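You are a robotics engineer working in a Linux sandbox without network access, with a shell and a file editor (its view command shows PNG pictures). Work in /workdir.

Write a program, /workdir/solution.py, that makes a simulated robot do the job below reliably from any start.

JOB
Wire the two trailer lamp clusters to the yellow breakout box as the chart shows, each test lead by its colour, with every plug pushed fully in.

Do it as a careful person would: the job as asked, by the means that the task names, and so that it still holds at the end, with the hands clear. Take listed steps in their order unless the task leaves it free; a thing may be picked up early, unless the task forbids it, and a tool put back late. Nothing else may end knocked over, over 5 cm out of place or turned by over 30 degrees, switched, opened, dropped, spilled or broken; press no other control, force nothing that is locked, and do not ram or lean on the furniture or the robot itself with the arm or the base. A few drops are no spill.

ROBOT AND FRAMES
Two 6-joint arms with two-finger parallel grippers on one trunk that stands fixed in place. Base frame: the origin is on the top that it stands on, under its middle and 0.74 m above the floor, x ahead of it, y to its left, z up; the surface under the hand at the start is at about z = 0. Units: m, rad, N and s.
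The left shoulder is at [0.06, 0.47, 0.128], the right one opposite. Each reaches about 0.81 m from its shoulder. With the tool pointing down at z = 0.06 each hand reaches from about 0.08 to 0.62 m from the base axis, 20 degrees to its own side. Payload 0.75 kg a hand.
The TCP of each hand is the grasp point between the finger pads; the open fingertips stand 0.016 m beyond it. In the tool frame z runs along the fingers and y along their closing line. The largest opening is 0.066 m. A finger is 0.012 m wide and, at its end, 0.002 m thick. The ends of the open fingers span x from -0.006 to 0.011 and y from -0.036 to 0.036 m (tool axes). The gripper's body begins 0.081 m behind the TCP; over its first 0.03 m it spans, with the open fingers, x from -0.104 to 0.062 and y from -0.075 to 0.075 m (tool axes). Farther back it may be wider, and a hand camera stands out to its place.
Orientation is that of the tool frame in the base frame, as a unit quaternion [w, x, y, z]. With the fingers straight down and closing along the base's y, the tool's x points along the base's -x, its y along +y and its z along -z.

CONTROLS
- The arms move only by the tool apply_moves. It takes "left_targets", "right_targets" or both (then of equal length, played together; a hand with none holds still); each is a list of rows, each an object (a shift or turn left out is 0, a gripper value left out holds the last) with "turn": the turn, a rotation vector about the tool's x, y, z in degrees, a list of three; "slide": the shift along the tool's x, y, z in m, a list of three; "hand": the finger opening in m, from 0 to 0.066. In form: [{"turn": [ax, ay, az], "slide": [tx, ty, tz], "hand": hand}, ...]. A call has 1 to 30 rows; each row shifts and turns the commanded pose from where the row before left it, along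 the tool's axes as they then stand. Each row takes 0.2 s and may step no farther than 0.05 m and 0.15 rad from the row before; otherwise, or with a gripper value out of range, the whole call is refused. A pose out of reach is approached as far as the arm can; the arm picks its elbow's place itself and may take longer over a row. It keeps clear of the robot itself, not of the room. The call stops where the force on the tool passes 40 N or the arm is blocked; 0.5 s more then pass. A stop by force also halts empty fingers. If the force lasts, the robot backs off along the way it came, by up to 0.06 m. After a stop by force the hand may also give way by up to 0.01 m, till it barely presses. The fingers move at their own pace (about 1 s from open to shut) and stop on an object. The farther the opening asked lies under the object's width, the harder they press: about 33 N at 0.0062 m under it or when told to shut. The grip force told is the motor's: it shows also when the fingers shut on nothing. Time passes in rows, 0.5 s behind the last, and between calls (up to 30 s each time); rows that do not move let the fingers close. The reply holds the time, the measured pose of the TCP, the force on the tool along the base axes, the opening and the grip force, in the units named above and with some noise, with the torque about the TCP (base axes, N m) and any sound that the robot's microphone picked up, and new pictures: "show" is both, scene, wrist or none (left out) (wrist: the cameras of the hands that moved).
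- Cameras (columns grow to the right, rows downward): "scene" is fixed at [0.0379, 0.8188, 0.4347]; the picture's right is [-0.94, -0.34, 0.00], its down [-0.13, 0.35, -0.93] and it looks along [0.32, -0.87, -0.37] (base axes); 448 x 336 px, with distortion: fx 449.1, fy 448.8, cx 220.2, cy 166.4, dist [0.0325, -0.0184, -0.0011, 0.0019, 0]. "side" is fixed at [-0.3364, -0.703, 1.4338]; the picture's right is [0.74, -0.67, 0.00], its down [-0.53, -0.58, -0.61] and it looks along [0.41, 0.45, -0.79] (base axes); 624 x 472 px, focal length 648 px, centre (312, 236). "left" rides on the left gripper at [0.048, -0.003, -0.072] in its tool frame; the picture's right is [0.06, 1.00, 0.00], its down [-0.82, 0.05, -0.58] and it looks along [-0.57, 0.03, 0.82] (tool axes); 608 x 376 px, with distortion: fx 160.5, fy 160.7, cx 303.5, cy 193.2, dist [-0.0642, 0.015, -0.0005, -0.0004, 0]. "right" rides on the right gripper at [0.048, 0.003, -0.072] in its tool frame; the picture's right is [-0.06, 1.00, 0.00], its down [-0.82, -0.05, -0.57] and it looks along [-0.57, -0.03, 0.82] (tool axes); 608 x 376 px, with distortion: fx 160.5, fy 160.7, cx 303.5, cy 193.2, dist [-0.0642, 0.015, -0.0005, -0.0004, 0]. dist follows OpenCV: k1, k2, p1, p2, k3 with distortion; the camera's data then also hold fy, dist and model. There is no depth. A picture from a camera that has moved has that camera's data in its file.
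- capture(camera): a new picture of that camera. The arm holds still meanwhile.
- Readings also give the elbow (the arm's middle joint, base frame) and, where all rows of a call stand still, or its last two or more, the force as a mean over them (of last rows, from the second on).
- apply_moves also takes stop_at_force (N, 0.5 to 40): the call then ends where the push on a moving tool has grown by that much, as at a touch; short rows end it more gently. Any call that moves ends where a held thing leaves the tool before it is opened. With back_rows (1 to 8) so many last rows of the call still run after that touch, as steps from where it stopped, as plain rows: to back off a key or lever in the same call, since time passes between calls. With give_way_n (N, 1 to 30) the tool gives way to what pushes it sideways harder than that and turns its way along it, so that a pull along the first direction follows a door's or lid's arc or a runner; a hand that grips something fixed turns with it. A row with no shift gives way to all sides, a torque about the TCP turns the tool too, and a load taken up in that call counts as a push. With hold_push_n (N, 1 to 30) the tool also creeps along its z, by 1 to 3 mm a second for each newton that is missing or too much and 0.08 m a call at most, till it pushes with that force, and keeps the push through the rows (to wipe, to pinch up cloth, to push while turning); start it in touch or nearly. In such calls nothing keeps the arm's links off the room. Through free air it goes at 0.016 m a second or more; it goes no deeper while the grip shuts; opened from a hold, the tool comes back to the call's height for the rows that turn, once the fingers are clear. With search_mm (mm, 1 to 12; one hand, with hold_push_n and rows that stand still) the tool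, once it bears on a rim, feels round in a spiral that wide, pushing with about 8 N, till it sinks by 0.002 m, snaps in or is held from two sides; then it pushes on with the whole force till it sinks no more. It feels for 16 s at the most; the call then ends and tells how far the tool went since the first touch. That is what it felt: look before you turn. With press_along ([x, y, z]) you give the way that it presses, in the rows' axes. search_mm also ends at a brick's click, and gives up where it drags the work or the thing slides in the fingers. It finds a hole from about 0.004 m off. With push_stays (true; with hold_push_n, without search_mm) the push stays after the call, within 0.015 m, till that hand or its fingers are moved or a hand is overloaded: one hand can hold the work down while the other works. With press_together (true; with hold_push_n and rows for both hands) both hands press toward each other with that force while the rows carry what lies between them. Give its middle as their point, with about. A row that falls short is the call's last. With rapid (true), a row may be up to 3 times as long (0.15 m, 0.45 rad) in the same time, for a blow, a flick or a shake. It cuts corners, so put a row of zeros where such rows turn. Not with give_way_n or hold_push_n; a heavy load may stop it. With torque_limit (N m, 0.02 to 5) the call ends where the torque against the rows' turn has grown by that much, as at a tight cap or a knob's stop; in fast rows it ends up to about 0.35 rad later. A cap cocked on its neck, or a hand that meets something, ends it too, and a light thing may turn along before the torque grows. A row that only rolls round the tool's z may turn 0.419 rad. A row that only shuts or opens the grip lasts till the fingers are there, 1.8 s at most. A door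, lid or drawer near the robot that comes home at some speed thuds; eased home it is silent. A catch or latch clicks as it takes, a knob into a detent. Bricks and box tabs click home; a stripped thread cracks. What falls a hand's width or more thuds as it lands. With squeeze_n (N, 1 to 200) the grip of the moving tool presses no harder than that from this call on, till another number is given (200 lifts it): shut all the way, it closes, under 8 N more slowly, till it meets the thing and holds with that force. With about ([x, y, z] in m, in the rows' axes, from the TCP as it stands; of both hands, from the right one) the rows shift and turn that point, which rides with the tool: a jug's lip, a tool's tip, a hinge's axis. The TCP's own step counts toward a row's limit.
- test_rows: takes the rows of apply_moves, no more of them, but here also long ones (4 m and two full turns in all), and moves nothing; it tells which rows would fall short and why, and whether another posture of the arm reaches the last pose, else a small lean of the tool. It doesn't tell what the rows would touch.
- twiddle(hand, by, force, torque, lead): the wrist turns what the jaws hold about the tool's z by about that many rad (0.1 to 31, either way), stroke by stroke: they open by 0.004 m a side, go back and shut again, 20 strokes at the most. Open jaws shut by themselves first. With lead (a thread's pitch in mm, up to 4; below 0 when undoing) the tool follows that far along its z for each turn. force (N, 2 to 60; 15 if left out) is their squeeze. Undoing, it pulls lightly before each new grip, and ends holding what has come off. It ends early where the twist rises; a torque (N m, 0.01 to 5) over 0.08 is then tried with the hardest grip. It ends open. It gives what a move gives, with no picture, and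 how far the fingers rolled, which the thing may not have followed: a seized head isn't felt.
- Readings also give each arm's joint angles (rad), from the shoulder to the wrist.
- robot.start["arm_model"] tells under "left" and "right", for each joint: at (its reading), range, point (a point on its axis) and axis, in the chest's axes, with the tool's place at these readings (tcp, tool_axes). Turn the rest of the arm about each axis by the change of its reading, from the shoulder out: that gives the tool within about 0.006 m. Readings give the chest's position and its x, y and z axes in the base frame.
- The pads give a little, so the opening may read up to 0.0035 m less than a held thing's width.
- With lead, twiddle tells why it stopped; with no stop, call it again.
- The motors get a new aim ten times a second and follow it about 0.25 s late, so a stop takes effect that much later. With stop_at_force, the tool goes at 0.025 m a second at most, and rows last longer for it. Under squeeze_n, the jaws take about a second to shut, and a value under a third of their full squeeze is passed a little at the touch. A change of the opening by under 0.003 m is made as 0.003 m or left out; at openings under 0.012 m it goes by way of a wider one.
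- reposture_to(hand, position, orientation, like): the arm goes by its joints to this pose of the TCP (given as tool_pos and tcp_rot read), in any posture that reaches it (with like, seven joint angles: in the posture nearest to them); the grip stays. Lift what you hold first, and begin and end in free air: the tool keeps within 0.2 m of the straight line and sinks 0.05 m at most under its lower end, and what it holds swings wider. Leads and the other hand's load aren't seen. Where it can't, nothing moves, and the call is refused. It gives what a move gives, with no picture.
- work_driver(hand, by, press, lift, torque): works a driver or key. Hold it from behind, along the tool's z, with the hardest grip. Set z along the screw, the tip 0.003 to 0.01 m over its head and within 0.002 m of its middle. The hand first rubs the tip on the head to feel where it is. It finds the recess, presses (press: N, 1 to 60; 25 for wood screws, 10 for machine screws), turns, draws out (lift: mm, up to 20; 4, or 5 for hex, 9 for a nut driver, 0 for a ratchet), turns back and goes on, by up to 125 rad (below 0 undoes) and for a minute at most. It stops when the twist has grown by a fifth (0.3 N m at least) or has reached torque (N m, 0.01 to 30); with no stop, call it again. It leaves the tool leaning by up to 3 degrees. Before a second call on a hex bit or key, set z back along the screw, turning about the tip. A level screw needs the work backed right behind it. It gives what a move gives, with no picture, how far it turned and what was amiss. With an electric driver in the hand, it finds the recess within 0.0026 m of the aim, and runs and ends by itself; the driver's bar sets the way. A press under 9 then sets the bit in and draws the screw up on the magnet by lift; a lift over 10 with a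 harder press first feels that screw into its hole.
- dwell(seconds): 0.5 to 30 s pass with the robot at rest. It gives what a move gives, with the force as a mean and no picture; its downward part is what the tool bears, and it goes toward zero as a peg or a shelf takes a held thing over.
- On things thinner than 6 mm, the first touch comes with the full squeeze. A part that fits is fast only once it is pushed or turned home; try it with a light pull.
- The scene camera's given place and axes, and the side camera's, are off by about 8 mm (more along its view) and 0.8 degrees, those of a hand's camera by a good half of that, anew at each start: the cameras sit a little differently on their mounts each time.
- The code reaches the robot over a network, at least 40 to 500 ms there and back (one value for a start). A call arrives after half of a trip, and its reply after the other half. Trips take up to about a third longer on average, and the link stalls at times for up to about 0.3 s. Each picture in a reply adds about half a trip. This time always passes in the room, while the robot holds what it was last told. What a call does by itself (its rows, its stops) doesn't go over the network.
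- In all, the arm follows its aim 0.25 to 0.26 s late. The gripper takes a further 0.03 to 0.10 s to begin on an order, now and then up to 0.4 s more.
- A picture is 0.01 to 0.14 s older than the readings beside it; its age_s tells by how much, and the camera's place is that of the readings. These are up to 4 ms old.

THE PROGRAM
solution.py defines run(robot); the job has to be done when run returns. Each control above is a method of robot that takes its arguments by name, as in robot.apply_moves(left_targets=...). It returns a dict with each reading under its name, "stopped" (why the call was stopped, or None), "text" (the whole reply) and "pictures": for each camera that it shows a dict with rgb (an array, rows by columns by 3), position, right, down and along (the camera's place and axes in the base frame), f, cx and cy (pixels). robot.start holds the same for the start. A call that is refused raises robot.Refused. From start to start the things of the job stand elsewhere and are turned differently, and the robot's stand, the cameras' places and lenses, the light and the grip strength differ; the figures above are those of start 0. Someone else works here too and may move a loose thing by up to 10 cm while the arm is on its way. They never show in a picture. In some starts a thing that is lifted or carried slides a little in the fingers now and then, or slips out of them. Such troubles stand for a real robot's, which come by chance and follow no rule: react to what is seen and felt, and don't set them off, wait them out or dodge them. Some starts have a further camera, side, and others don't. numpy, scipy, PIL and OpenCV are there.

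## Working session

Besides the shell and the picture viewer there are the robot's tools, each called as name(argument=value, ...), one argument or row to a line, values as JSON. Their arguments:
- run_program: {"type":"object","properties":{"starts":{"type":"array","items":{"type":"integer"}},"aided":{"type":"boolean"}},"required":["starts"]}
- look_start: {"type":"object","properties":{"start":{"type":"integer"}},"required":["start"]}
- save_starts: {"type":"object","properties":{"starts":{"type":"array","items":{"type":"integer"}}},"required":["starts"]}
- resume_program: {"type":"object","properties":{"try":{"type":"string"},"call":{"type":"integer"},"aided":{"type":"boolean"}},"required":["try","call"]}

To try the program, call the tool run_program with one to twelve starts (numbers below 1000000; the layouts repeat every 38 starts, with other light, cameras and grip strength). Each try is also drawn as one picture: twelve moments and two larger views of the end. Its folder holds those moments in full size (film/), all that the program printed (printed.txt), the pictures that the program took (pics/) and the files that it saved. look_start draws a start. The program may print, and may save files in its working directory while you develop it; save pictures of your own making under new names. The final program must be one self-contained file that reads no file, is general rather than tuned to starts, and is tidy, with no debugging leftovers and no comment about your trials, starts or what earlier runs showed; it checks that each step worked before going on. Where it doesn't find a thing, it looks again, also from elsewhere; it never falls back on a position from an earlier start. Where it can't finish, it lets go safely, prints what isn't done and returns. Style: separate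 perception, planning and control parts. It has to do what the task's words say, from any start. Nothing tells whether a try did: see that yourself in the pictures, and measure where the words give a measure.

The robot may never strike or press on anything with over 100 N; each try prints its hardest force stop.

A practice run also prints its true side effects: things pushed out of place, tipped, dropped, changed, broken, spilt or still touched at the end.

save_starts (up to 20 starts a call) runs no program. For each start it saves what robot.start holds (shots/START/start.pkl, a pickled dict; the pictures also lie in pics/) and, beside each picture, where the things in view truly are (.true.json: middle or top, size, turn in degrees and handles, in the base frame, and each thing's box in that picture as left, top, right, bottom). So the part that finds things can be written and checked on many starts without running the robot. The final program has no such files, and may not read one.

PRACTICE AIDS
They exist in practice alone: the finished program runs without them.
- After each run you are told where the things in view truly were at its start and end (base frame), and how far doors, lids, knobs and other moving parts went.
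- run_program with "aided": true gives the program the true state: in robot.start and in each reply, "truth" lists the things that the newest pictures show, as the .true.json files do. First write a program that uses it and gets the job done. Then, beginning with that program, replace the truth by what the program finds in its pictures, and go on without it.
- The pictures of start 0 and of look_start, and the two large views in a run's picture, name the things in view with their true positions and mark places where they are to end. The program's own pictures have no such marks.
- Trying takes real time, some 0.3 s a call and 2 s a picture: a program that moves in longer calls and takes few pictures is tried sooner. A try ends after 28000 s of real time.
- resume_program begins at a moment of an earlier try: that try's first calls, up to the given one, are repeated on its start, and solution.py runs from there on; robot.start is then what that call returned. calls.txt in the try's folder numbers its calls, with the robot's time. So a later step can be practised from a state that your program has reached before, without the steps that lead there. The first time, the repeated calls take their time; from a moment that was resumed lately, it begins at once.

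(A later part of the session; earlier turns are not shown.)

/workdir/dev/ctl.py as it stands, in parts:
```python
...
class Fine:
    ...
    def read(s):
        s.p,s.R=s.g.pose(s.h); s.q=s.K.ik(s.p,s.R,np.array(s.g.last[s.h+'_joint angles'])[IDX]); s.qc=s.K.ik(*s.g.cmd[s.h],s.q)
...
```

```bash
cd /workdir; sed -n 1130,1560p solution.py
```

```text
        tools = [grip.shut.on(rolled(self.scene.seat(socket), roll)) for roll in np.linspace(*rolls, 3)]
        return all(arm.model.reaches(tool, 22 * MM) and clearance(apply(tool, outline), others) > 2 * MM for tool in tools)

    def rolls_for(self, arm, socket, grip):
        """The rolls between which an arm can wriggle a plug into a socket, or None."""
        return next((rolls for rolls in WRIGGLES * arm.side if self.can_wriggle(arm, socket, grip, rolls)), None)

    def pitch_left(self, step, pitch):
        """How much of a plug's pitch in the fingers is left at its socket, once they lean against it as far as they can."""
        for tilt in np.clip(step.grip.tilt - pitch * np.array([1, 0.7, 0.4]), *SEATING_TILTS):
            if self.can_wriggle(step.arm, step.socket, replace(step.grip, tilt=tilt), step.rolls):
                return pitch + tilt - step.grip.tilt
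        return pitch

    def untried(self, grips, plug):
        """The grips, with those that failed on this plug put last."""
        return sorted(grips, key=self.scene.failed_grips(plug).count)

    @staticmethod
    def strain(goal, mate):
        """The cost of dragging a lead's other plug along."""
        return 0.0 if mate is None else 25 * max(0.0, np.linalg.norm((goal - mate)[:2, 3]) - 0.27)

    def wired_path(self, colour):
        return cord_path(*(self.scene.seat(socket) for socket in CHART[colour])).astype(np.float32)

    def hindrance(self, wired, loose):
        """The cost of wiring one lead before another, whose plugs its cord would then lie over or enclose."""
        path, costs = self.wired_path(wired), []
        for plug in self.scene.plugs_of(loose):
            crossed = np.clip(2 - np.linalg.norm(path - plug.place, axis=1).min() / 0.018, 0, 1)
            enclosed = cv2.pointPolygonTest(path, tuple(plug.place), False) > 0
            costs.append(max(crossed, 0.5 * enclosed))
        return 3 * min(costs, default=0) + 0.5 * sum(costs)

    def cover(self, wired, loose):
        """How surely the cord of a wired lead lies over some part of a loose one."""
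        path, plugs = self.wired_path(wired), self.scene.plugs_of(loose)
        points = [plug.place for plug in plugs] + list(cord_path(plugs[0].frame, plugs[1].frame) if len(plugs) == 2 else [])
        depth = max((cv2.pointPolygonTest(path, tuple(point), True) for point in points), default=-1)
        return np.clip(0.75 + depth / 0.04, 0, 1)

    def head_starts(self):
        """For each lead that is not begun, the cost of taking it next rather than following the best order.

        A lead comes out easily from under one wired cord, but tends to catch under two."""
        colours = [colour for colour in CHART if len(self.scene.open_sockets(colour)) == 2]
        begun = tuple(colour for colour in CHART if colour not in colours)
        hindrances = {pair: self.hindrance(*pair) for pair in permutations(colours, 2)}
        covers = {pair: self.cover(*pair) for pair in product(CHART, colours)}

        def cost(order):
            burial = sum(covers[a, loose] * covers[b, loose] for a, b, loose in combinations(begun + order, 3) if loose in order)
            return 12 * burial + sum(hindrances[pair] for pair in combinations(order, 2))

        totals = {order: cost(order) for order in permutations(colours)}
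        return {colour: min(total for order, total in totals.items() if order[0] == colour) - min(totals.values()) for colour in colours}

    def seating(self, task):
        """The step that seats a plug at once, if one arm reaches both it and the socket."""
        plug, seat = task.plug, self.scene.seat(task.socket)
        for grip, arm in product(self.untried(SEATING_GRIPS, plug), self.nearest_arms(seat)):
            rolls = self.rolls_for(arm, task.socket, grip) if self.can_grip(arm, plug.frame, grip) else None
            if rolls is not None:
                buried = sum(in_shadow(seat, other.place) for other in self.scene.plugs if other is not plug)
                cost = self.strain(seat, task.mate) + 6 * buried + abs(grip.twist) + abs(rolls[0])
                return replace(task, arm=arm, grip=grip, rolls=rolls, cost=cost)
        return None

    def spots(self, step, yaw, near):
        """Places (cost, pose) to lay a plug, best first: free of other leads, not under a shoulder, and with their y close to near."""
        front, middle = self.scene.front, self.scene.units["box"].frame[1, 3]
        zone = np.vstack([patch(range(-44, 33, 2), range(-20, 21, 2), z) for z in (0, 18)])
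        spots = []
        for x, y in product(front - np.arange(0.085, 0.25, 0.015), middle + np.arange(-0.32, 0.33, 0.01)):
            spot = flat(x, y, yaw, HALF_WIDTH)
            cost = 25 * self.scene.busy_share(apply(spot, zone), step.plug.colour) + 5 * abs(x - front + 0.11) + 5 * abs(y - near)
            cost += 40 * max(0.0, 0.31 - np.linalg.norm(self.scene.shoulders - [x, y], axis=1).min())
            if step.mate is not None:
                cost += 2 * self.strain(spot, step.mate) + 3 * np.clip(2 - abs(y - step.mate[1, 3]) / 0.045, 0, 1)
            spots.append((cost, spot))
        return sorted(spots, key=lambda spot: spot[0])

    def seaters(self, socket):
        """The arms and grips with which a plug that lies straight can be seated in a socket."""
        return [(arm, grip) for arm in self.arms for grip in SEATING_GRIPS[:2] if self.rolls_for(arm, socket, grip) is not None]

    @staticmethod
    def handy(spot, seaters):
        """Whether a plug can be seated from a spot, even if its cord turns it somewhat."""
        turned = [spot @ flat(0, 0, change) for change in (-30 * DEG, 30 * DEG)]
        return any(all(arm.model.reaches(grip.on(frame)) for frame in turned) for arm, grip in seaters)

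    def free_spot(self, step, near):
        """The cost and pose of the best handy spot at which a step's arm can lay its plug, or None."""
        seaters = self.seaters(step.socket)
        yaw = np.sign(heading(step.plug.frame)) * 80 * DEG if step.grip.shut.twist else 0.0
        for cost, spot in self.spots(step, yaw, near):
            elsewhere = np.linalg.norm(spot[:2, 3] - step.plug.place) > 0.03 or step.lift_clear
            if elsewhere and self.can_grip(step.arm, spot, step.grip.shut, 25 * MM) and self.handy(spot, seaters):
                return cost, spot
        return None

    def with_landing(self, step):
        """The step, such that it first lifts the lead clear and lands the other plug on the best free spot."""
        socket = next(socket for socket in CHART[step.plug.colour] if socket != step.socket)
        tail = Step(step.plug, socket, self.scene.seat(step.socket) if step.spot is None else step.spot)
        seaters, best = self.seaters(socket), replace(step, cost=np.inf)
        for cost, spot in self.spots(tail, 0.0, self.scene.seat(socket)[1, 3]):
            if step.cost + cost >= best.cost:
                break
            if over_landing(step.arm, spot) is not None:
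                cost += step.cost + 1.5 * (not self.handy(spot, seaters))
                best = min(best, replace(step, mate=spot, lift_clear=True, cost=cost), key=lambda step: step.cost)
        return best

    def shifting(self, task, grips=SHIFTING_GRIPS):
        """The step that lays a plug on a free spot on its way to its socket."""
        grips = product(self.untried(grips, task.plug), self.nearest_arms(task.plug.frame))
        grip, arm = next(((grip, arm) for grip, arm in grips if self.can_grip(arm, task.plug.frame, grip)), (None, None))
        step = replace(task, arm=arm, grip=grip)
        found = grip and self.free_spot(step, self.scene.seat(task.socket)[1, 3])
        return found and replace(step, spot=found[1], cost=3 + found[0])

    def towing(self, task):
        """The step that shifts a plug by its cord. It is planned for a stand-in that lies in line with the cord."""
        scene, plug, options = self.scene, task.plug, []
        for bench in scene.benches:
            for stretch in bench.cord_stretches(plug):
                back = np.ceil(np.linalg.norm(stretch[:2, 3] - plug.place) / 0.01) * 0.01
                tried = sum(np.isclose(grip.back, back) for grip in scene.failed_grips(plug))
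                slant = np.linalg.norm(stretch[:2, 3] - bench.eye[:2]) / bench.eye[2]
                cost = back + 0.3 * scene.clutter(replace(plug, frame=stretch)) + 0.03 * tried + 0.03 * slant
                options.append((cost, replace(plug, frame=stretch @ flat(back, 0)), back))
        steps = (self.shifting(replace(task, plug=stand_in), list_grips((30, 15), (0, 30, -30, 180), [back / MM]))
                 for _, stand_in, back in sorted(options, key=lambda option: option[0])[:40])
        return next(filter(None, steps), None)

    def steps_for(self, colour):
        """The possible next steps with a lead. A plug is seated, else shifted, else towed; the next way is tried after two failures."""
        scene, plugs = self.scene, self.scene.plugs_of(colour)
        ends = [scene.seat(socket) for socket in CHART[colour] if socket in scene.seated]
        plans = [self.seating, self.shifting, self.towing]
        failures = min((len(scene.failed_grips(plug)) for plug in plugs), default=0)
        plans.insert(0, plans.pop(failures % 5 // 2))
        for plan in plans:
            steps = []
            for plug, socket in product(plugs, scene.open_sockets(colour)):
                mates = [] if scene.may_be_buried(colour) else ends + [other.frame for other in plugs if other is not plug]
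                step = plan(Step(plug, socket, next(iter(mates), None)))
                if step:
                    step.cost += 20 * scene.clutter(plug) + 2 * len(scene.failed_grips(plug))
                    steps.append(step)
            if steps:
                break
        return steps

    def next_step(self):
        """The cheapest step. A lead that is begun is finished first, before other cords come to lie on it."""
        steps, head_starts = [], self.head_starts()
        for colour in CHART:
            for step in self.steps_for(colour):
                step.cost += head_starts[colour] if self.scene.may_be_buried(colour) else -20
                steps.append(step)
        best = min(steps, key=lambda step: step.cost, default=None)
        if best and self.scene.may_be_buried(best.plug.colour):
            rivals = [step for step in steps if step.plug.colour == best.plug.colour and step.cost < best.cost + 2]
            best = min(map(self.with_landing, rivals), key=lambda step: step.cost)
        return best

    def clear_grip(self, step, bench):
        """A step's grip or, if another cord is in the fingers' way as seen from just over the plug, one on the cord behind it."""
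        plug = step.plug

        def cost(grip):
            tool = grip.on(plug.frame)
            level = flat(*apply(tool, FINGER_HEEL)[:2], heading(plug.frame) + grip.twist)
            footprint = apply(level, patch(range(-3, 14), range(-12, 13), 0))
            shaft = np.vstack([footprint + z * MM * tool[:3, 2] / tool[2, 2] for z in range(3, 31, 3)])
            return bench.foreign_share(shaft, plug.colour) + 0.05 * (grip.back > step.grip.back) + 0.6 * grip.back

        grips = [replace(step.grip, back=back * MM) for back in (18, 26, 32) if back * MM > step.grip.back]
        grips = [step.grip] + [grip for grip in grips if self.can_grip(step.arm, plug.frame, grip, 0.8 * LEAST_SLACK)]
        return min(grips, key=cost)


# ======================================================================================
# Control
# ======================================================================================

# What the microphone picks up when a plug goes home, and when one is pulled out.
SEATED_SOUND, PULLED_SOUND = "snap", "pop"

# More than the shoulder's friction, and less than it feels when a cord tips a lamp cluster.
MOST_LOAD = 12


class Mishap(Exception):
    """A step did not work out."""


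class Snag(Mishap):
    """A cord holds the arm back."""


class Arm:
    """An arm's latest state. Readings and commands are in the motors' terms; tool is the true pose."""

    def __init__(self, start, name):
        self.name, self.side = name, 1 if name == "left" else -1
        picture = start["pictures"][name]
        self.model, self.lens = ArmModel(start, name), Lens(picture)
        self.update(start)
        axes = Rotation.from_matrix(np.transpose([picture["right"], picture["down"], picture["along"]]))
        self.mount = inverse(self.reading) @ pose(axes.as_matrix(), picture["position"])
        self.command, self.adrift, self.view = self.reading, True, None

    def update(self, reply):
        rotation = Rotation.from_quat(np.roll(reply[self.name + "_tcp_rot"], -1))
        self.reading = pose(rotation.as_matrix(), reply[self.name + "_tool_pos"])
        self.joints = np.array(reply[self.name + "_joint angles"])[MOVING_JOINTS]
        self.opening, self.force, self.torque = (reply[self.name + key] for key in ("_gripper_width", "_force", "_torque"))

    @property
    def tool(self):
        return self.model.corrected(self.reading, self.model.sensitivity(self.joints, self.reading))

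    @property
    def load(self):
        """The downward pull on the tool as the shoulder feels it, which tells it more steadily than the other joints."""
        motion = self.model.forward(self.joints)[1][:, SHOULDER_LIFT]
        return motion @ np.r_[self.force, self.torque] / max(-motion[2], 0.2)

    @property
    def held_back(self):
        """Whether the tool trails its command, or is pulled at, by more than friction and weight account for."""
        lag, friction = difference(self.command, self.reading), 20 + 18 * np.exp(-max(self.model.slack(self.reading), 0) / 0.075)
        sag = max(34 * MM, 0.073 * np.linalg.norm((self.reading[:3, 3] - self.model.shoulder)[:2]))
        trails = np.linalg.norm(lag[:2]) > (19 + 25 * max(self.reading[2, 3] - 0.15, 0)) * MM or lag[2] > sag
        return trails or np.linalg.norm(lag[3:]) > 6 * DEG or np.linalg.norm(self.force) > friction or self.load > MOST_LOAD

    def lead(self, point):
        """By how much the command is ahead of the reading, at a point of the tool."""
        return apply(self.command, point) - apply(self.reading, point)

    def way_through(self, goals):
        """Commands, a row apart and all within reach, that take the tool through these true poses."""
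        way = [self.command]
        for goal in goals:
            last = self.model.within_reach(self.model.reading_for(goal, self.joints))
            way += [self.model.within_reach(command) for command in between(way[-1], last)]
        return way[1:]

    def rows_through(self, commands):
        """Rows that take the command in straight lines through these poses."""
        rows = []
        for goal in commands:
            for command in between(self.command, goal):
                shift, spin = difference(command, self.command).reshape(2, 3) @ self.command[:3, :3]
                rows.append({"slide": shift.tolist(), "turn": (spin / DEG).tolist()})
                self.command = command
        return rows


class Rig:
    """Moves the arms and keeps their state."""

    def __init__(self, robot):
        self.robot = robot
        self.arms = [Arm(robot.start, name) for name in ("left", "right")]
        self.heard = set()

    def call(self, control, moving, **arguments):
        """Makes a call and takes in its reply. If it ends early, the moving arms' commands are no longer known exactly."""
        try:
            reply = control(**arguments)
        except self.robot.Refused as refusal:
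            trouble = f"a move was refused: {refusal}"
        else:
            trouble = reply["stopped"] or "out of reach" in reply["text"] and "a pose was out of reach"
            self.heard |= {sound for sound in (SEATED_SOUND, PULLED_SOUND) if sound in str(reply.get("heard"))}
            for arm in self.arms:
                arm.update(reply)
                if arm.name in reply.get("pictures", {}):
                    arm.view = View(arm, reply["pictures"][arm.name]["rgb"])
        if trouble:
            for arm in moving:
                arm.command, arm.adrift = arm.reading, True
            raise Mishap(trouble)

    def anchor(self, arm, goal):
        """Goes to a pose by the joints, which ties the command to a known pose."""
        arm.command = arm.model.within_reach(arm.model.reading_for(goal, arm.joints))
        orientation = np.roll(Rotation.from_matrix(arm.command[:3, :3]).as_quat(), 1)
        self.call(self.robot.reposture_to, [arm], hand=arm.name, position=arm.command[:3, 3].tolist(),
                  orientation=orientation.tolist(), like=list(self.robot.start[arm.name + "_joint angles"]))
        arm.adrift = False

    def drive(self, commands, opening=None, look=False):
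        """Takes each arm's command through its poses; opening is given to all of them at the start."""
        rows = {arm: arm.rows_through(way) or [{}] for arm, way in commands.items()}
        length = max(len(each) for each in rows.values())
        if look and length > 1:
            length += 1
        for each in rows.values():
            each.extend({} for _ in range(length - len(each)))
            if opening is not None:
                each[0]["hand"] = float(opening)
        for first in range(0, length, 30):
            targets = {arm.name + "_targets": each[first:first + 30] for arm, each in rows.items()}
            self.call(self.robot.apply_moves, rows, show="wrist" if look and first + 30 >= length else "none", **targets)

    def move(self, goals, **options):
        """Takes each arm's tool through true poses, to within the joints' friction."""
        self.drive({arm: arm.way_through(poses) for arm, poses in goals.items()}, **options)

    def carry(self, arm, goals, look=False):
        """Moves like that in short stages, and ends where a cord holds the arm back."""
        way, stage = arm.way_through(goals), []
        for command in way:
            stage.append(command)
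            if command is way[-1] or np.linalg.norm((command - arm.command)[:3, 3]) > 0.025:
                self.drive({arm: stage}, look=look and command is way[-1])
                stage = []
                if arm.held_back:
                    raise Snag("a cord is caught")

    def glide(self, arm, goal):
        """Moves so gently that a dangling lead hardly swings."""
        shift, spin = difference(arm.way_through([goal])[-1], arm.command).reshape(2, 3)
        shares = (1 - np.cos(np.linspace(0, np.pi, 20)[1:])) / 2
        self.drive({arm: [moved(arm.command, share * shift, share * spin) for share in shares]})

    def steer(self, arm, point, places, rotation=None, look=False):
        """Takes a point of the tool through places, making up at each for what it missed the one before by.

        The joints' friction stays the same only while they keep moving one way, so the tool must already
        have come along this line. The first step also makes up for what it misses a rotation by."""
        for place in places:
            tool = arm.tool
            goal = tool[:3, :3] if rotation is None else rotation
            gap, rotation = difference(pose(goal, place - goal @ point), tool), None
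            self.drive({arm: [moved(arm.command, gap[:3], gap[3:])]}, look=look and place is places[-1])

    def rest(self, seconds):
        self.call(self.robot.dwell, [], seconds=seconds)

    def set_opening(self, arm, opening):
        self.drive({arm: []}, opening=opening)


class Push:
    """Presses a point of the tool along a direction with a chosen force, by leading the soft joints that far.

    The tool must have come along that direction; pressed is how far its command has gone on since it touched."""

    def __init__(self, rig, arm, point, direction, pressed):
        self.rig, self.arm, self.point, self.direction = rig, arm, point, direction
        self.rotation, self.start, self.roll = arm.tool[:3, :3], apply(arm.tool, point), 0.0
        lead = np.linalg.solve(arm.model.forward(arm.joints)[1], difference(moved(arm.command, -pressed * direction), arm.reading))
        self.sag = lead - arm.model.drag(arm.joints, 0.02 * direction)

    @property
    def advance(self):
        return (apply(self.arm.tool, self.point) - self.start) @ self.direction

    def joints_at(self, roll):
        """The joint angles that put the point where it has got to, at a roll, and the point's lever there."""
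        rotation = turn(-roll * self.direction) @ self.rotation
        goal = pose(rotation, self.start + self.advance * self.direction - rotation @ self.point)
        joints = self.arm.model.solve(self.arm.model.reading_for(goal, self.arm.joints), self.arm.joints)
        if joints is None:
            raise Mishap("the socket is out of reach")
        return joints, rotation @ self.point

    def press(self, force, roll):
        """Presses from where the point has got to, while the tool rolls about the line of the push to a new angle."""
        model, commands, spin = self.arm.model, [], (self.roll - roll) * self.direction
        for angle in np.linspace(self.roll, roll, int(np.ceil(abs(roll - self.roll) / (0.85 * ROW_TURN))) + 1):
            joints, lever = self.joints_at(angle)
            shift = np.cross(lever, spin) if roll != self.roll else 0.02 * np.sign(force) * self.direction
            lead = self.sag + model.drag(joints, shift, spin) + model.give(joints, force * self.direction, lever)
            commands.append(model.forward(joints + lead)[0])
        self.roll = roll
        self.rig.drive({self.arm: commands})


# ======================================================================================
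# The work: looking
# ======================================================================================

CLEAR_HEIGHT = 0.095

# Views of the bench: distance before the box, lean of the fingers (degrees), distance of each hand from the middle, height.
BENCH_VIEWS = ((0.125, 30, 0.125, 0.2), (0.17, 8, 0.17, 0.2), (0.24, 0, 0.22, 0.2), (0.14, 15, 0.27, 0.19),
               (0.13, 15, 0.11, 0.16), (0.29, -5, 0.13, 0.2))

# Low views of the units that show the arms' errors as they are in a grip: distance before the box, to the left, lean, yaw.
SLANT_VIEWS = ((0.16, -0.07, 45, -80), (0.115, 0, 30, -55), (0.17, 0, 40, 0), (0.115, 0, 10, 55), (0.16, 0.07, 45, 80))


def raised(arm, height=CLEAR_HEIGHT):
    """The tool's pose drawn back along its fingers till it clears the plugs and cords."""
    tool = arm.tool
    return backed(tool, max(0.0, height - tool[2, 3]) / max(0.5, -tool[2, 2]))


def withdrawn(arm):
    """The tool's pose drawn back so far that a cord looped over a finger slides off. Moved sideways, the finger would pull at it."""
    goals = (raised(arm, height) for height in (0.21, 0.18, 0.15, 0.12))
    return next((goal for goal in goals if goal[0, 3] > 0.12 and arm.model.follow(arm.joints, goal) is not None), raised(arm))


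def parked(arm):
    return pose(tilted(5 * DEG), [0.24, 0.02 + 0.41 * arm.side, 0.26])


def facing(unit, left, back=0.085, roll=0.0):
    """The tool's pose for a close look at a unit's face, at a distance to the left of its middle."""
    return unit.frame @ pose(turn([-roll, 0, 0]) @ tilted(45 * DEG), [-back, left, 0.115])


class Lookout:
    """Takes the hands' cameras where they have to look, and keeps the scene up to date."""

    def __init__(self, rig, scene):
        self.rig, self.scene, self.arms = rig, scene, rig.arms

    def look_from(self, goals):
        self.rig.move({arm: [raised(arm), goal] for arm, goal in zip(self.arms, goals)}, opening=WIDE_OPEN, look=True)
        return [arm.view for arm in self.arms]
```

```bash
cd /workdir; sed -n 1560,2010p solution.py
```

```text
        return [arm.view for arm in self.arms]

    def recover(self):
        """Ties the command of each arm that was stopped to a known pose again."""
        for arm in self.arms:
            if arm.adrift:
                self.rig.move({arm: [withdrawn(arm)]})
                self.rig.anchor(arm, pose(tilted(15 * DEG), arm.tool[:3, 3] + [0, 0, 0.04]))

    def calibrate_cameras(self):
        """Finds where the cameras sit on the hands, from how they see the fingers."""
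        for arm in self.arms:
            self.rig.anchor(arm, pose(tilted(0), [0.24, 0.24 * arm.side, 0.22]))
        fits = {arm: [] for arm in self.arms}
        for x, y in ((0.22, 0.225), (0.2, 0.17), (0.25, 0.2)):
            shots = {arm: [] for arm in self.arms}
            for opening in (WIDE_OPEN, NARROW_OPEN):
                self.rig.move({arm: [pose(tilted(-25 * DEG), [x, 0.025 + y * arm.side, 0.12])] for arm in self.arms}, opening=opening)
                self.rig.drive({arm: [] for arm in self.arms}, look=True)
                for arm in self.arms:
                    shots[arm].append((arm.opening, arm.view.rgb))
            for arm in self.arms:
                fits[arm].append(fit_mount(arm.lens, arm.mount, shots[arm]))
            best = {arm: max(fits[arm], key=lambda fit: fit[1]) for arm in self.arms}
            if all(agreement > 0.8 for _, agreement in best.values()):
                break
        for arm in self.arms:
            arm.mount = best[arm][0]

    def first_sightings(self, x, y):
        """Looks for the units anywhere ahead. Returns the views and what they show."""
        units, sightings = self.scene.units, []
        views = self.look_from([pose(tilted(45 * DEG), [x, y + 0.13 * arm.side, 0.15]) for arm in self.arms])
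        for view in views:
            for unit in (units["box"], units[view.arm.name]):
                _, in_camera = search_face(view, unit, rolls=(-6, -3, 0, 3, 6), rise=40)
                seen = sight_marks(view, unit, in_camera, 8, least=0.6)
                if len(seen) >= 4:
                    unit.frame = flat(*(view.camera @ in_camera)[:2, 3])
                    sightings += seen
        if {s.unit.name for s in sightings} != set(units) or len({id(s.view) for s in sightings}) < 2:
            raise Mishap("a unit is not in view")
        if np.diff([unit.frame[1, 3] for unit in units.values()]).max() > -0.1:
            raise Mishap("one unit was mistaken for another")
        return views, sightings

    def close_views(self):
        """Close views of all sockets."""
        left, box, right = (self.scene.units[name] for name in ("left", "box", "right"))
        return self.look_from([facing(left, 0), facing(box, -0.08)]) + self.look_from([facing(box, 0.05), facing(right, 0)])

    def slant_views(self):
        """Views of the units from as many of the slant poses as the arms can take."""
        x, y = self.scene.units["box"].frame[:2, 3]
        views = []
        for back, left, tilt, yaw in SLANT_VIEWS:
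            goals = [pose(tilted(tilt * DEG, yaw * DEG), [x - back, y + left + 0.15 * arm.side, 0.1]) for arm in self.arms]
            try:
                views += self.look_from([goal if arm.model.reaches(goal) else parked(arm) for arm, goal in zip(self.arms, goals)])
            except Mishap:
                self.recover()
        return views

    def survey_from(self, x, y):
        """Finds the units, and from them the errors of the arms' readings. Returns whether all sightings fit together."""
        for arm in self.arms:
            arm.model.errors = 0 * arm.model.errors
        views, first = self.first_sightings(x, y)
        calibrate(first)
        for more, reach in ((self.close_views, 12), (self.slant_views, 12), (list, 4)):
            views += more()
            sightings = [s for view, unit in product(views, self.scene.units.values())
                         for s in sight_marks(view, unit, inverse(view.camera) @ unit.frame, reach)]
            calibrate(sightings or first)
        misfits = np.array([np.linalg.norm(s.view.project(apply(s.unit.frame, s.point)) - s.pixel) for s in sightings])
        return np.sum(misfits < 1) > max(50, 0.85 * len(misfits))

    def survey(self):
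        for x, y in ((0.29, 0.035), (0.26, 0.09), (0.26, -0.02), (0.31, 0.05), (0.24, 0.035)):
            with suppress(Mishap):
                self.recover()
                if self.survey_from(x, y):
                    return
        raise Mishap("the box and the lamp clusters were not found")

    def follow_units(self, views):
        """Checks that the units still stand where they did, and looks for those that don't."""
        scene = self.scene
        for unit in scene.units.values():
            counts = [track_unit(view, unit, unit.frame, 10, [0.004, 0.004, 0.002, 0.03], scene.seated)[1] for view in views]
            if sum(counts) >= 2:
                continue
            middle = scene.units["box"].frame[:3, 3]
            for back in (0.2, 0.16):
                goals = [pose(tilted(45 * DEG), [middle[0] - back, middle[1] + 0.13 * arm.side, 0.16]) for arm in self.arms]
                found = (find_moved_unit(view, unit, scene.seated) for view in self.look_from(goals))
                frame = next((frame for frame in found if frame is not None), None)
                if frame is not None:
                    unit.frame = flat(*frame[:2, 3], heading(frame))
                    break

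    def find_plugs(self, aside):
        """Looks at the bench from more and more places, till all loose plugs are seen well. Failing that, looks under the cords."""
        scene = self.scene
        scene.benches, found = [], []
        for index, (back, tilt, spread, height) in enumerate(BENCH_VIEWS):
            x, y = scene.units["box"].frame[:2, 3] + [0, aside]
            views = self.look_from([pose(tilted(tilt * DEG), [x - back, y + spread * arm.side, height]) for arm in self.arms])
            if index == 0:
                self.follow_units(views)
            for view in views:
                bench = BenchView(view, scene.obstacles(3 * MM))
                scene.benches.append(bench)
                found += [plug for colour in CHART if scene.open_sockets(colour) for plug in bench.plugs(colour)]
            scene.take_in(found)
            if index > 0 and sum(plug.score > 0.62 for plug in scene.plugs) + len(scene.seated) == len(COLOUR_OF):
                break
        missing = [colour for colour in CHART if scene.open_sockets(colour) and not scene.plugs_of(colour)]
        scene.take_in(found + [plug for colour, bench in product(missing, scene.benches) for plug in bench.uncovered(colour).plugs(colour)])

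    def check_sockets(self):
        """Reopens each socket whose ring is in plain view, for no plug is in it."""
        scene = self.scene
        self.follow_units(self.close_views())
        for view, unit in product(self.close_views(), scene.units.values()):
            frame, agreed = track_unit(view, unit, unit.frame, 10, [0.006, 0.006, 0.002, 0.05], scene.seated)
            marks = [s.mark for s in sight_marks(view, unit, inverse(view.camera) @ frame, 3, least=0.69)] if agreed >= 2 else []
            scene.seated -= {(unit.name, label) for kind, label in marks if kind == "ring"}


# ======================================================================================
# The work: handling a plug
# ======================================================================================

# The openings between which the fingers stop on a plug's body alone, on its strain relief or cord, and across its edges.
BODY_WIDTHS, CORD_WIDTHS, EDGE_WIDTHS = (10 * MM, 13.3 * MM), (0.8 * MM, 7 * MM), (15.4 * MM, 17.5 * MM)

# How far ahead and above a plug may have slipped in the fingers, and how far askew it may meet its socket.
MOST_SLIP = np.array([7.5 * MM, 6 * MM, 7.5 * DEG])

# Seconds in which a dangling lead's swing dies down.
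SWING_TIME = 12

# Where the pin is aimed, left of and above the socket's middle, at each try.
AIMS = np.array([(0, -0.3), (0, -1.8), (-1.8, -0.3), (1.8, -0.3), (0, 1.6)]) * MM

# The command gains so much on the reading only where the pin has met something.
TOUCH_LEAD = 2.5 * MM

# Turning the pin breaks its friction, so that it creeps in under less force than would slide a unit along the bench.
FIRST_FORCE, SAFE_FORCE, MOST_FORCE = 5, 9, 17
MOST_STROKES, MOST_SLIDE = 90, 22 * MM


class Handling:
    """Carries out one step."""

    def __init__(self, rig, planner, step):
        self.rig, self.planner, self.scene, self.step = rig, planner, planner.scene, replace(step)
        self.arm, self.colour, self.holding = step.arm, step.plug.colour, False

    def perform(self):
        """A plug that could only be taken by its cord, or did not get to its goal, is laid down again."""
        snagged = False
        try:
            self.step.grip = self.planner.clear_grip(self.step, self.hover())
            self.pick()
            if self.step.lift_clear:
                self.lift_clear()
            if self.step.spot is not None:
                self.lay(self.step.spot, self.rig.carry)
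            elif not self.step.grip.back:
                self.seat()
        except Snag:
            snagged = True
            raise
        finally:
            self.finish(snagged)

    def finish(self, snagged):
        """Leaves the hand empty and clear."""
        try:
            if self.holding and self.arm.opening > CORD_WIDTHS[0]:
                self.put_down(snagged)
        finally:
            if self.arm.opening < NARROW_OPEN - 4 * MM:
                self.rig.set_opening(self.arm, NARROW_OPEN)
            self.rig.carry(self.arm, [withdrawn(self.arm)])

    def put_down(self, snagged):
        """Lays the plug on a free spot near the hand or, if a cord doesn't let it get there, where it came from."""
        step = self.step
        found = None if snagged else self.planner.free_spot(step, self.arm.tool[1, 3])
        if found:
            with suppress(Mishap):
                self.lay(found[1], self.rig.carry)
        if self.holding:
            origin = step.plug.frame @ flat(-0.01, 0, step.grip.twist - step.grip.shut.twist)
            self.lay(origin, lambda arm, goals: self.rig.move({arm: goals}), run_up=0.02)

    def hover(self):
        """Goes to just over the plug and finds it anew from there. Returns what is seen of the bench."""
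        arm, step = self.arm, self.step
        goals = {other: [parked(other)] for other in self.rig.arms if other is not arm}
        for _ in range(4):
            above = backed(step.grip.on(step.plug.frame), HOVER)
            self.rig.move({**goals, arm: [backed(above, 0.03), above]}, look=True)
            bench = BenchView(arm.view, self.scene.obstacles(3 * MM))
            seen = step.plug if step.grip.tows else bench.find_again(step.plug) or bench.uncovered(self.colour).find_again(step.plug)
            if seen is None or not self.planner.can_grip(arm, seen.frame, step.grip, 0.8 * LEAST_SLACK):
                break
            gap, step.plug, goals = difference(seen.frame, step.plug.frame), seen, {}
            if np.linalg.norm(gap[:3]) < 12 * MM and abs(gap[5]) < 12 * DEG:
                return bench
        raise Mishap(f"the {self.colour} plug was not where it could be gripped")

    def pick(self):
        """Comes down with the fingers together, so that no other cord gets between them, and opens them just over the bench."""
        arm, rig, plug, grip = self.arm, self.rig, self.step.plug, self.step.grip
        tool = moved(grip.on(plug.frame), [0, 0, 0 if grip.back else len(self.scene.failed_grips(plug)) % 2 * 2 * MM])
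        heel, upward = apply(tool, FINGER_HEEL), tool[:3, 2] / tool[2, 2]
        rig.move({arm: [backed(tool, 2 * HOVER)]})
        rig.set_opening(arm, 2 * MM)
        rig.move({arm: [backed(tool, 0.043)]})
        rig.steer(arm, FINGER_HEEL, [heel + rise * MM * upward for rise in (22, 14)])
        rig.set_opening(arm, grip.opening)
        rig.steer(arm, FINGER_HEEL, [heel + rise * MM * upward for rise in (6, 0)])
        short = apply(arm.tool, FINGER_HEEL) - heel
        rig.drive({arm: [moved(arm.command, [0, 0, max(short[2], 0) + MM])]})
        rig.set_opening(arm, 0.0)
        if CORD_WIDTHS[0] < arm.opening < CORD_WIDTHS[1]:
            self.step.grip = replace(grip, back=grip.back or 20 * MM)
        elif not BODY_WIDTHS[0] < arm.opening < BODY_WIDTHS[1]:
            self.holding = EDGE_WIDTHS[0] < arm.opening < EDGE_WIDTHS[1]
            raise Mishap(f"the grip on the {self.colour} plug is not clean")
        self.holding = True

    def lift_clear(self):
        """Draws the lead straight up, out from under the cords that lie on it, and lands its other plug pin first.

        Carried off sideways, it would hook those cords."""
        arm, rig = self.arm, self.rig
        last, by_body = over_landing(arm, self.step.mate), not self.step.grip.back
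        ways = [way_aloft(arm, self.scene.front, forward) for forward in (by_body, not by_body)]
        first, second = (way if way[-1][2, 3] > HANGING else way + [last] for way in ways)
        try:
            rig.carry(arm, first)
        except Snag:
            rig.move({arm: first[:1]})
            rig.carry(arm, second)
        rig.glide(arm, last)
        rig.rest(SWING_TIME)
        rig.glide(arm, moved(last, [0, 0, HANGING - ALOFT]))
        rig.glide(arm, moved(last, [PAID_OUT - HANGING, 0, PAID_OUT - ALOFT]))
        self.scene.topmost = self.colour

    def arc_to(self, goal):
        """Poses that lift the plug and take it to a goal, high enough that its cord sweeps no other lead along."""
        start = raised(self.arm)
        gap = difference(goal, start)
        top = moved(start, gap[:3] / 2, gap[3:] / 2)
        top[2, 3] = np.clip(0.07 + 0.45 * np.linalg.norm(gap[:2]), top[2, 3], 0.17)
        return [start, top, goal]

    def lay(self, spot, move, run_up=0.08):
        """Lays the plug down going forward, so that its cord trails straight behind it; backward if it hangs by its cord."""
        arm, grip = self.arm, self.step.grip
        tool = moved(grip.shut.on(spot), [0, 0, 2 * MM])
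        slope = np.array([0, 0, 0.06]) - (12 * MM - grip.back if grip.back > 20 * MM else run_up) * spot[:3, 0]
        move(arm, self.arc_to(moved(tool, slope)) + [moved(tool, 0.4 * slope)])
        self.rig.steer(arm, np.zeros(3), [tool[:3, 3] + share * slope for share in (0.15, 0)])
        self.rig.set_opening(arm, NARROW_OPEN)
        self.holding = False

    def check_hold(self, unit, left):
        """Looks at the plug against the bench before its socket. Returns the pose in the tool's frame by which to aim it."""
        arm, held = self.arm, inverse(self.step.grip.shut.on(np.eye(4)))
        for aside in (0, 0.03, -0.025):
            self.rig.carry(arm, self.arc_to(unit.frame @ pose(tilted(5 * DEG), [-0.14, left + aside * arm.side, 0.1])), look=True)
            slip = measure_hold(arm.view, self.colour, held)
            if slip is None or arm.opening < BODY_WIDTHS[0]:
                continue
            askew = self.planner.pitch_left(self.step, slip[2])
            if np.all(np.abs([*slip[:2], askew]) < MOST_SLIP):
                return slipped(held, *slip) @ pose(turn([0, askew, 0]), PIN_TIP) @ pose(place=-PIN_TIP)
        raise Mishap(f"the {self.colour} plug is not held well")

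    def sight_unit(self, unit, left):
        """The pose of the socket's unit as this arm sees it from close by."""
        arm = self.arm
        for aside, back in ((0, 0.085), (0.025, 0.1), (-0.025, 0.1)):
            self.rig.carry(arm, [facing(unit, left + aside * arm.side, back, self.step.rolls[0])], look=True)
            frame, agreed = track_unit(arm.view, unit, unit.frame, 10, [0.006, 0.006, 0.002, 0.03], self.scene.seated)
            if agreed >= (2 if aside else 3):
                unit.frame = flat(*frame[:2, 3], heading(frame))
                return frame
        raise Mishap(f"the {unit.name} unit was not where it had been")

    def aim(self, unit, frame, held, offset):
        """Lines the pin up with the socket and takes a last look past the plug. Returns the point to steer its tip to."""
        arm, rig, tip = self.arm, self.rig, apply(held, PIN_TIP)
        socket, way = unit.sockets[self.step.socket[1]], frame[:3, 0]
        touching = rolled(frame @ pose(place=socket - PIN_TIP), self.step.rolls[0]) @ inverse(held)
        rig.carry(arm, [moved(touching, [0, 0, 8 * MM] - back * way) for back in (0.062, 0.042)])
        rig.steer(arm, tip, [apply(frame, socket) - back * MM * way for back in (31, 23)], touching[:3, :3], look=True)
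        half = np.array([HALF_BODY, HALF_WIDTH, HALF_WIDTH]) + 0.5 * MM
        arm.view.hide(arm.view.clear, arm.tool @ held, -half, half)
        found, _ = track_unit(arm.view, unit, frame, 5, [0.001, 0.003, 0.003, 0.002], self.scene.seated)
        return apply(found, socket + [0, *offset])

    def enter(self, tip, mouth, way):
        """Steers the pin's tip into the socket's mouth, or till it meets something sooner. Returns the push from there on."""
        arm, rig = self.arm, self.rig
        rig.steer(arm, tip, [mouth - back * MM * way for back in (15, 9)])
        touch = arm.lead(tip) @ way + TOUCH_LEAD
        for back in (5, 4, 3.3, 2.6):
            rig.steer(arm, tip, [mouth - back * MM * way])
            error = apply(arm.tool, tip) - mouth
            if arm.lead(tip) @ way > touch or np.linalg.norm(np.cross(error, way)) < 0.7 * MM:
                break
        if arm.lead(tip) @ way < touch:
            rig.steer(arm, tip, [mouth + MM * way])
        return Push(rig, arm, tip, way, max(arm.lead(tip) @ way - touch, 0))

    def wriggle_in(self, push, start):
        """Rolls the plug to and fro, with just the force that keeps it creeping in, till it snaps home or gets nowhere."""
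        stroke = self.step.rolls[1] - self.step.rolls[0]
        force, depths = FIRST_FORCE, []
        push.press(3, 0.0)
        push.press(force, 0.0)
        for index in range(MOST_STROKES):
            depths.append(start + push.advance)
            if SEATED_SOUND in self.rig.heard:
                return
            if index >= 2 and index % 2 == 0:
                missed = index >= 4 and depths[-1] < min(1 + index / 2, 5) * MM
                if missed or depths[-1] > PIN + MOST_SLIDE or index >= 12 and depths[-1] - depths[-13] < 0.6 * MM:
                    return
                gain = depths[-1] - depths[-3]
                force += 1 if gain < 0.8 * MM else -1 if gain > 2 * MM else 0
                force = np.clip(force, FIRST_FORCE, MOST_FORCE if depths[-1] < PIN + 3 * MM else SAFE_FORCE)
            push.press(force, (index + 1) % 2 * stroke)

    def wriggle_out(self, push, start):
        stroke = self.step.rolls[1] - self.step.rolls[0]
        for index in range(MOST_STROKES // 2):
            if start + push.advance < 3 * MM:
                break
            push.press(-min(FIRST_FORCE + index / 2, MOST_FORCE), stroke - push.roll)

    def push_home(self, push, start):
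        """Pushes the plug in from a depth till it snaps home. If it doesn't, draws it out again and returns False."""
        self.rig.heard.discard(SEATED_SOUND)
        with suppress(Mishap):
            self.wriggle_in(push, start)
        if SEATED_SOUND not in self.rig.heard:
            self.wriggle_out(push, start)
            return False
        self.holding = False
        self.scene.seated.add(self.step.socket)
        push.press(0, push.roll)
        return True

    def seat(self):
        """A pin that meets the unit sooner than it should is farther from the camera than it looked; other misses shift the aim."""
        unit = self.scene.units[self.step.socket[0]]
        left = unit.sockets[self.step.socket[1]][1]
        offsets, longer = list(AIMS), 0.0
        for _ in AIMS:
            held = along_sight(self.arm, self.check_hold(unit, left), longer)
            frame = self.sight_unit(unit, left)
            mouth, way = self.aim(unit, frame, held, offsets[0]), frame[:3, 0]
            push = self.enter(apply(held, PIN_TIP), mouth, way)
            depth = (push.start - mouth) @ way
            if self.push_home(push, max(depth, -MM)):
                return
            if depth < -TOUCH_LEAD:
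                longer = min(longer - depth, MOST_SLIP[0])
            else:
                offsets.pop(0)
            self.rig.carry(self.arm, [moved(self.arm.tool, [0, 0, 5 * MM] - 0.035 * way)])
        raise Mishap(f"the {self.colour} plug did not go into its socket")


# ======================================================================================
# The work: the whole job
# ======================================================================================

MOST_STEPS = 100

# How far to the left the views of the bench are shifted, each time that no plug is found that can be moved.
LOOKS_ASIDE = (0.0, 0.05, -0.05, 0.025, -0.025)


class Job:
    def __init__(self, robot):
        self.rig = Rig(robot)
        self.arms = self.rig.arms
        self.scene = Scene([arm.model.shoulder for arm in self.arms])
        self.planner, self.lookout = Planner(self.scene, self.arms), Lookout(self.rig, self.scene)

    @property
    def done(self):
        return len(self.scene.seated) == len(COLOUR_OF)

    def next_plug(self, aside):
        """Moves one plug. Returns False if there is none that can be moved."""
        self.lookout.find_plugs(aside)
        step = self.planner.next_step()
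        if step is None:
            return False
        try:
            Handling(self.rig, self.planner, step).perform()
        except Mishap:
            self.scene.failures.append(step)
            raise
        self.scene.failures = [failure for failure in self.scene.failures if failure.plug.colour != step.plug.colour]
        return True

    def wire(self):
        idle = 0
        for _ in range(MOST_STEPS):
            try:
                self.lookout.recover()
                if self.done or PULLED_SOUND in self.rig.heard:
                    self.lookout.check_sockets()
                    self.rig.heard.clear()
                if self.done or idle == len(LOOKS_ASIDE):
                    return
                idle = 0 if self.next_plug(LOOKS_ASIDE[idle]) else idle + 1
            except Mishap as mishap:
                print(f"Trying anew: {mishap}.")

    def work(self):
        try:
            self.lookout.calibrate_cameras()
            self.lookout.survey()
            self.wire()
            self.rig.move({arm: [withdrawn(arm), parked(arm)] for arm in self.arms}, opening=WIDE_OPEN)
        except Mishap as mishap:
            print(f"Stopped: {mishap}.")
        for socket, colour in COLOUR_OF.items():
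            if socket not in self.scene.seated:
                print(f"Not done: no {colour} plug is seated in {socket[1]} of the {socket[0]} unit.")


def run(robot):
    Job(robot).work()
```

```bash
cd /workdir; cat > dev/unused.py <<'E'
import ast,re,builtins
src=open('/workdir/solution.py').read()
t=ast.parse(src)
defs=set()
for n in ast.walk(t):
    if isinstance(n,(ast.FunctionDef,ast.ClassDef)): defs.add(n.name)
    if isinstance(n,ast.alias): defs.add(n.asname or n.name)
    if isinstance(n,ast.Attribute) and isinstance(n.ctx,ast.Store): defs.add(n.attr)
for n in t.body:
    if isinstance(n,ast.Assign):
        for m in ast.walk(n):
            if isinstance(m,ast.Name) and isinstance(m.ctx,ast.Store): defs.add(m.id)
used={n.id for n in ast.walk(t) if isinstance(n,ast.Name) and isinstance(n.ctx,ast.Load)}|{n.attr for n in ast.walk(t) if isinstance(n,ast.Attribute) and isinstance(n.ctx,ast.Load)}
print('unused',sorted(defs-used))
stored={n.id for n in ast.walk(t) if isinstance(n,ast.Name) and isinstance(n.ctx,ast.Store)}|{a.arg for a in ast.walk(t) if isinstance(a,ast.arg)}|defs|set(dir(builtins))|{h.name for h in ast.walk(t) if isinstance(h,ast.ExceptHandler)}
print('undefined',sorted({n.id for n in ast.walk(t) if isinstance(n,ast.Name)}-stored))
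for f in ast.walk(t):
    if isinstance(f,ast.FunctionDef):
        st={n.id for n in ast.walk(f) if isinstance(n,ast.Name) and isinstance(n.ctx,ast.Store)}|{a.arg for a in f.args.args}
        ld={n.id for n in ast.walk(f) if isinstance(n,ast.Name) and isinstance(n.ctx,ast.Load)}
        u=st-ld-{'_','self'}
        if u: print(f.name,f.lineno,u)
print('longest',max(len(l) for l in src.splitlines()))
E
python dev/unused.py
```

```text
unused ['__init__', 'run']
undefined []
longest 140
```

```bash
cd /workdir; cp solution.py dev/final058.py; md5sum solution.py
```

```text
a993c2539bf0bbf9285595a3a610fccb  solution.py
```

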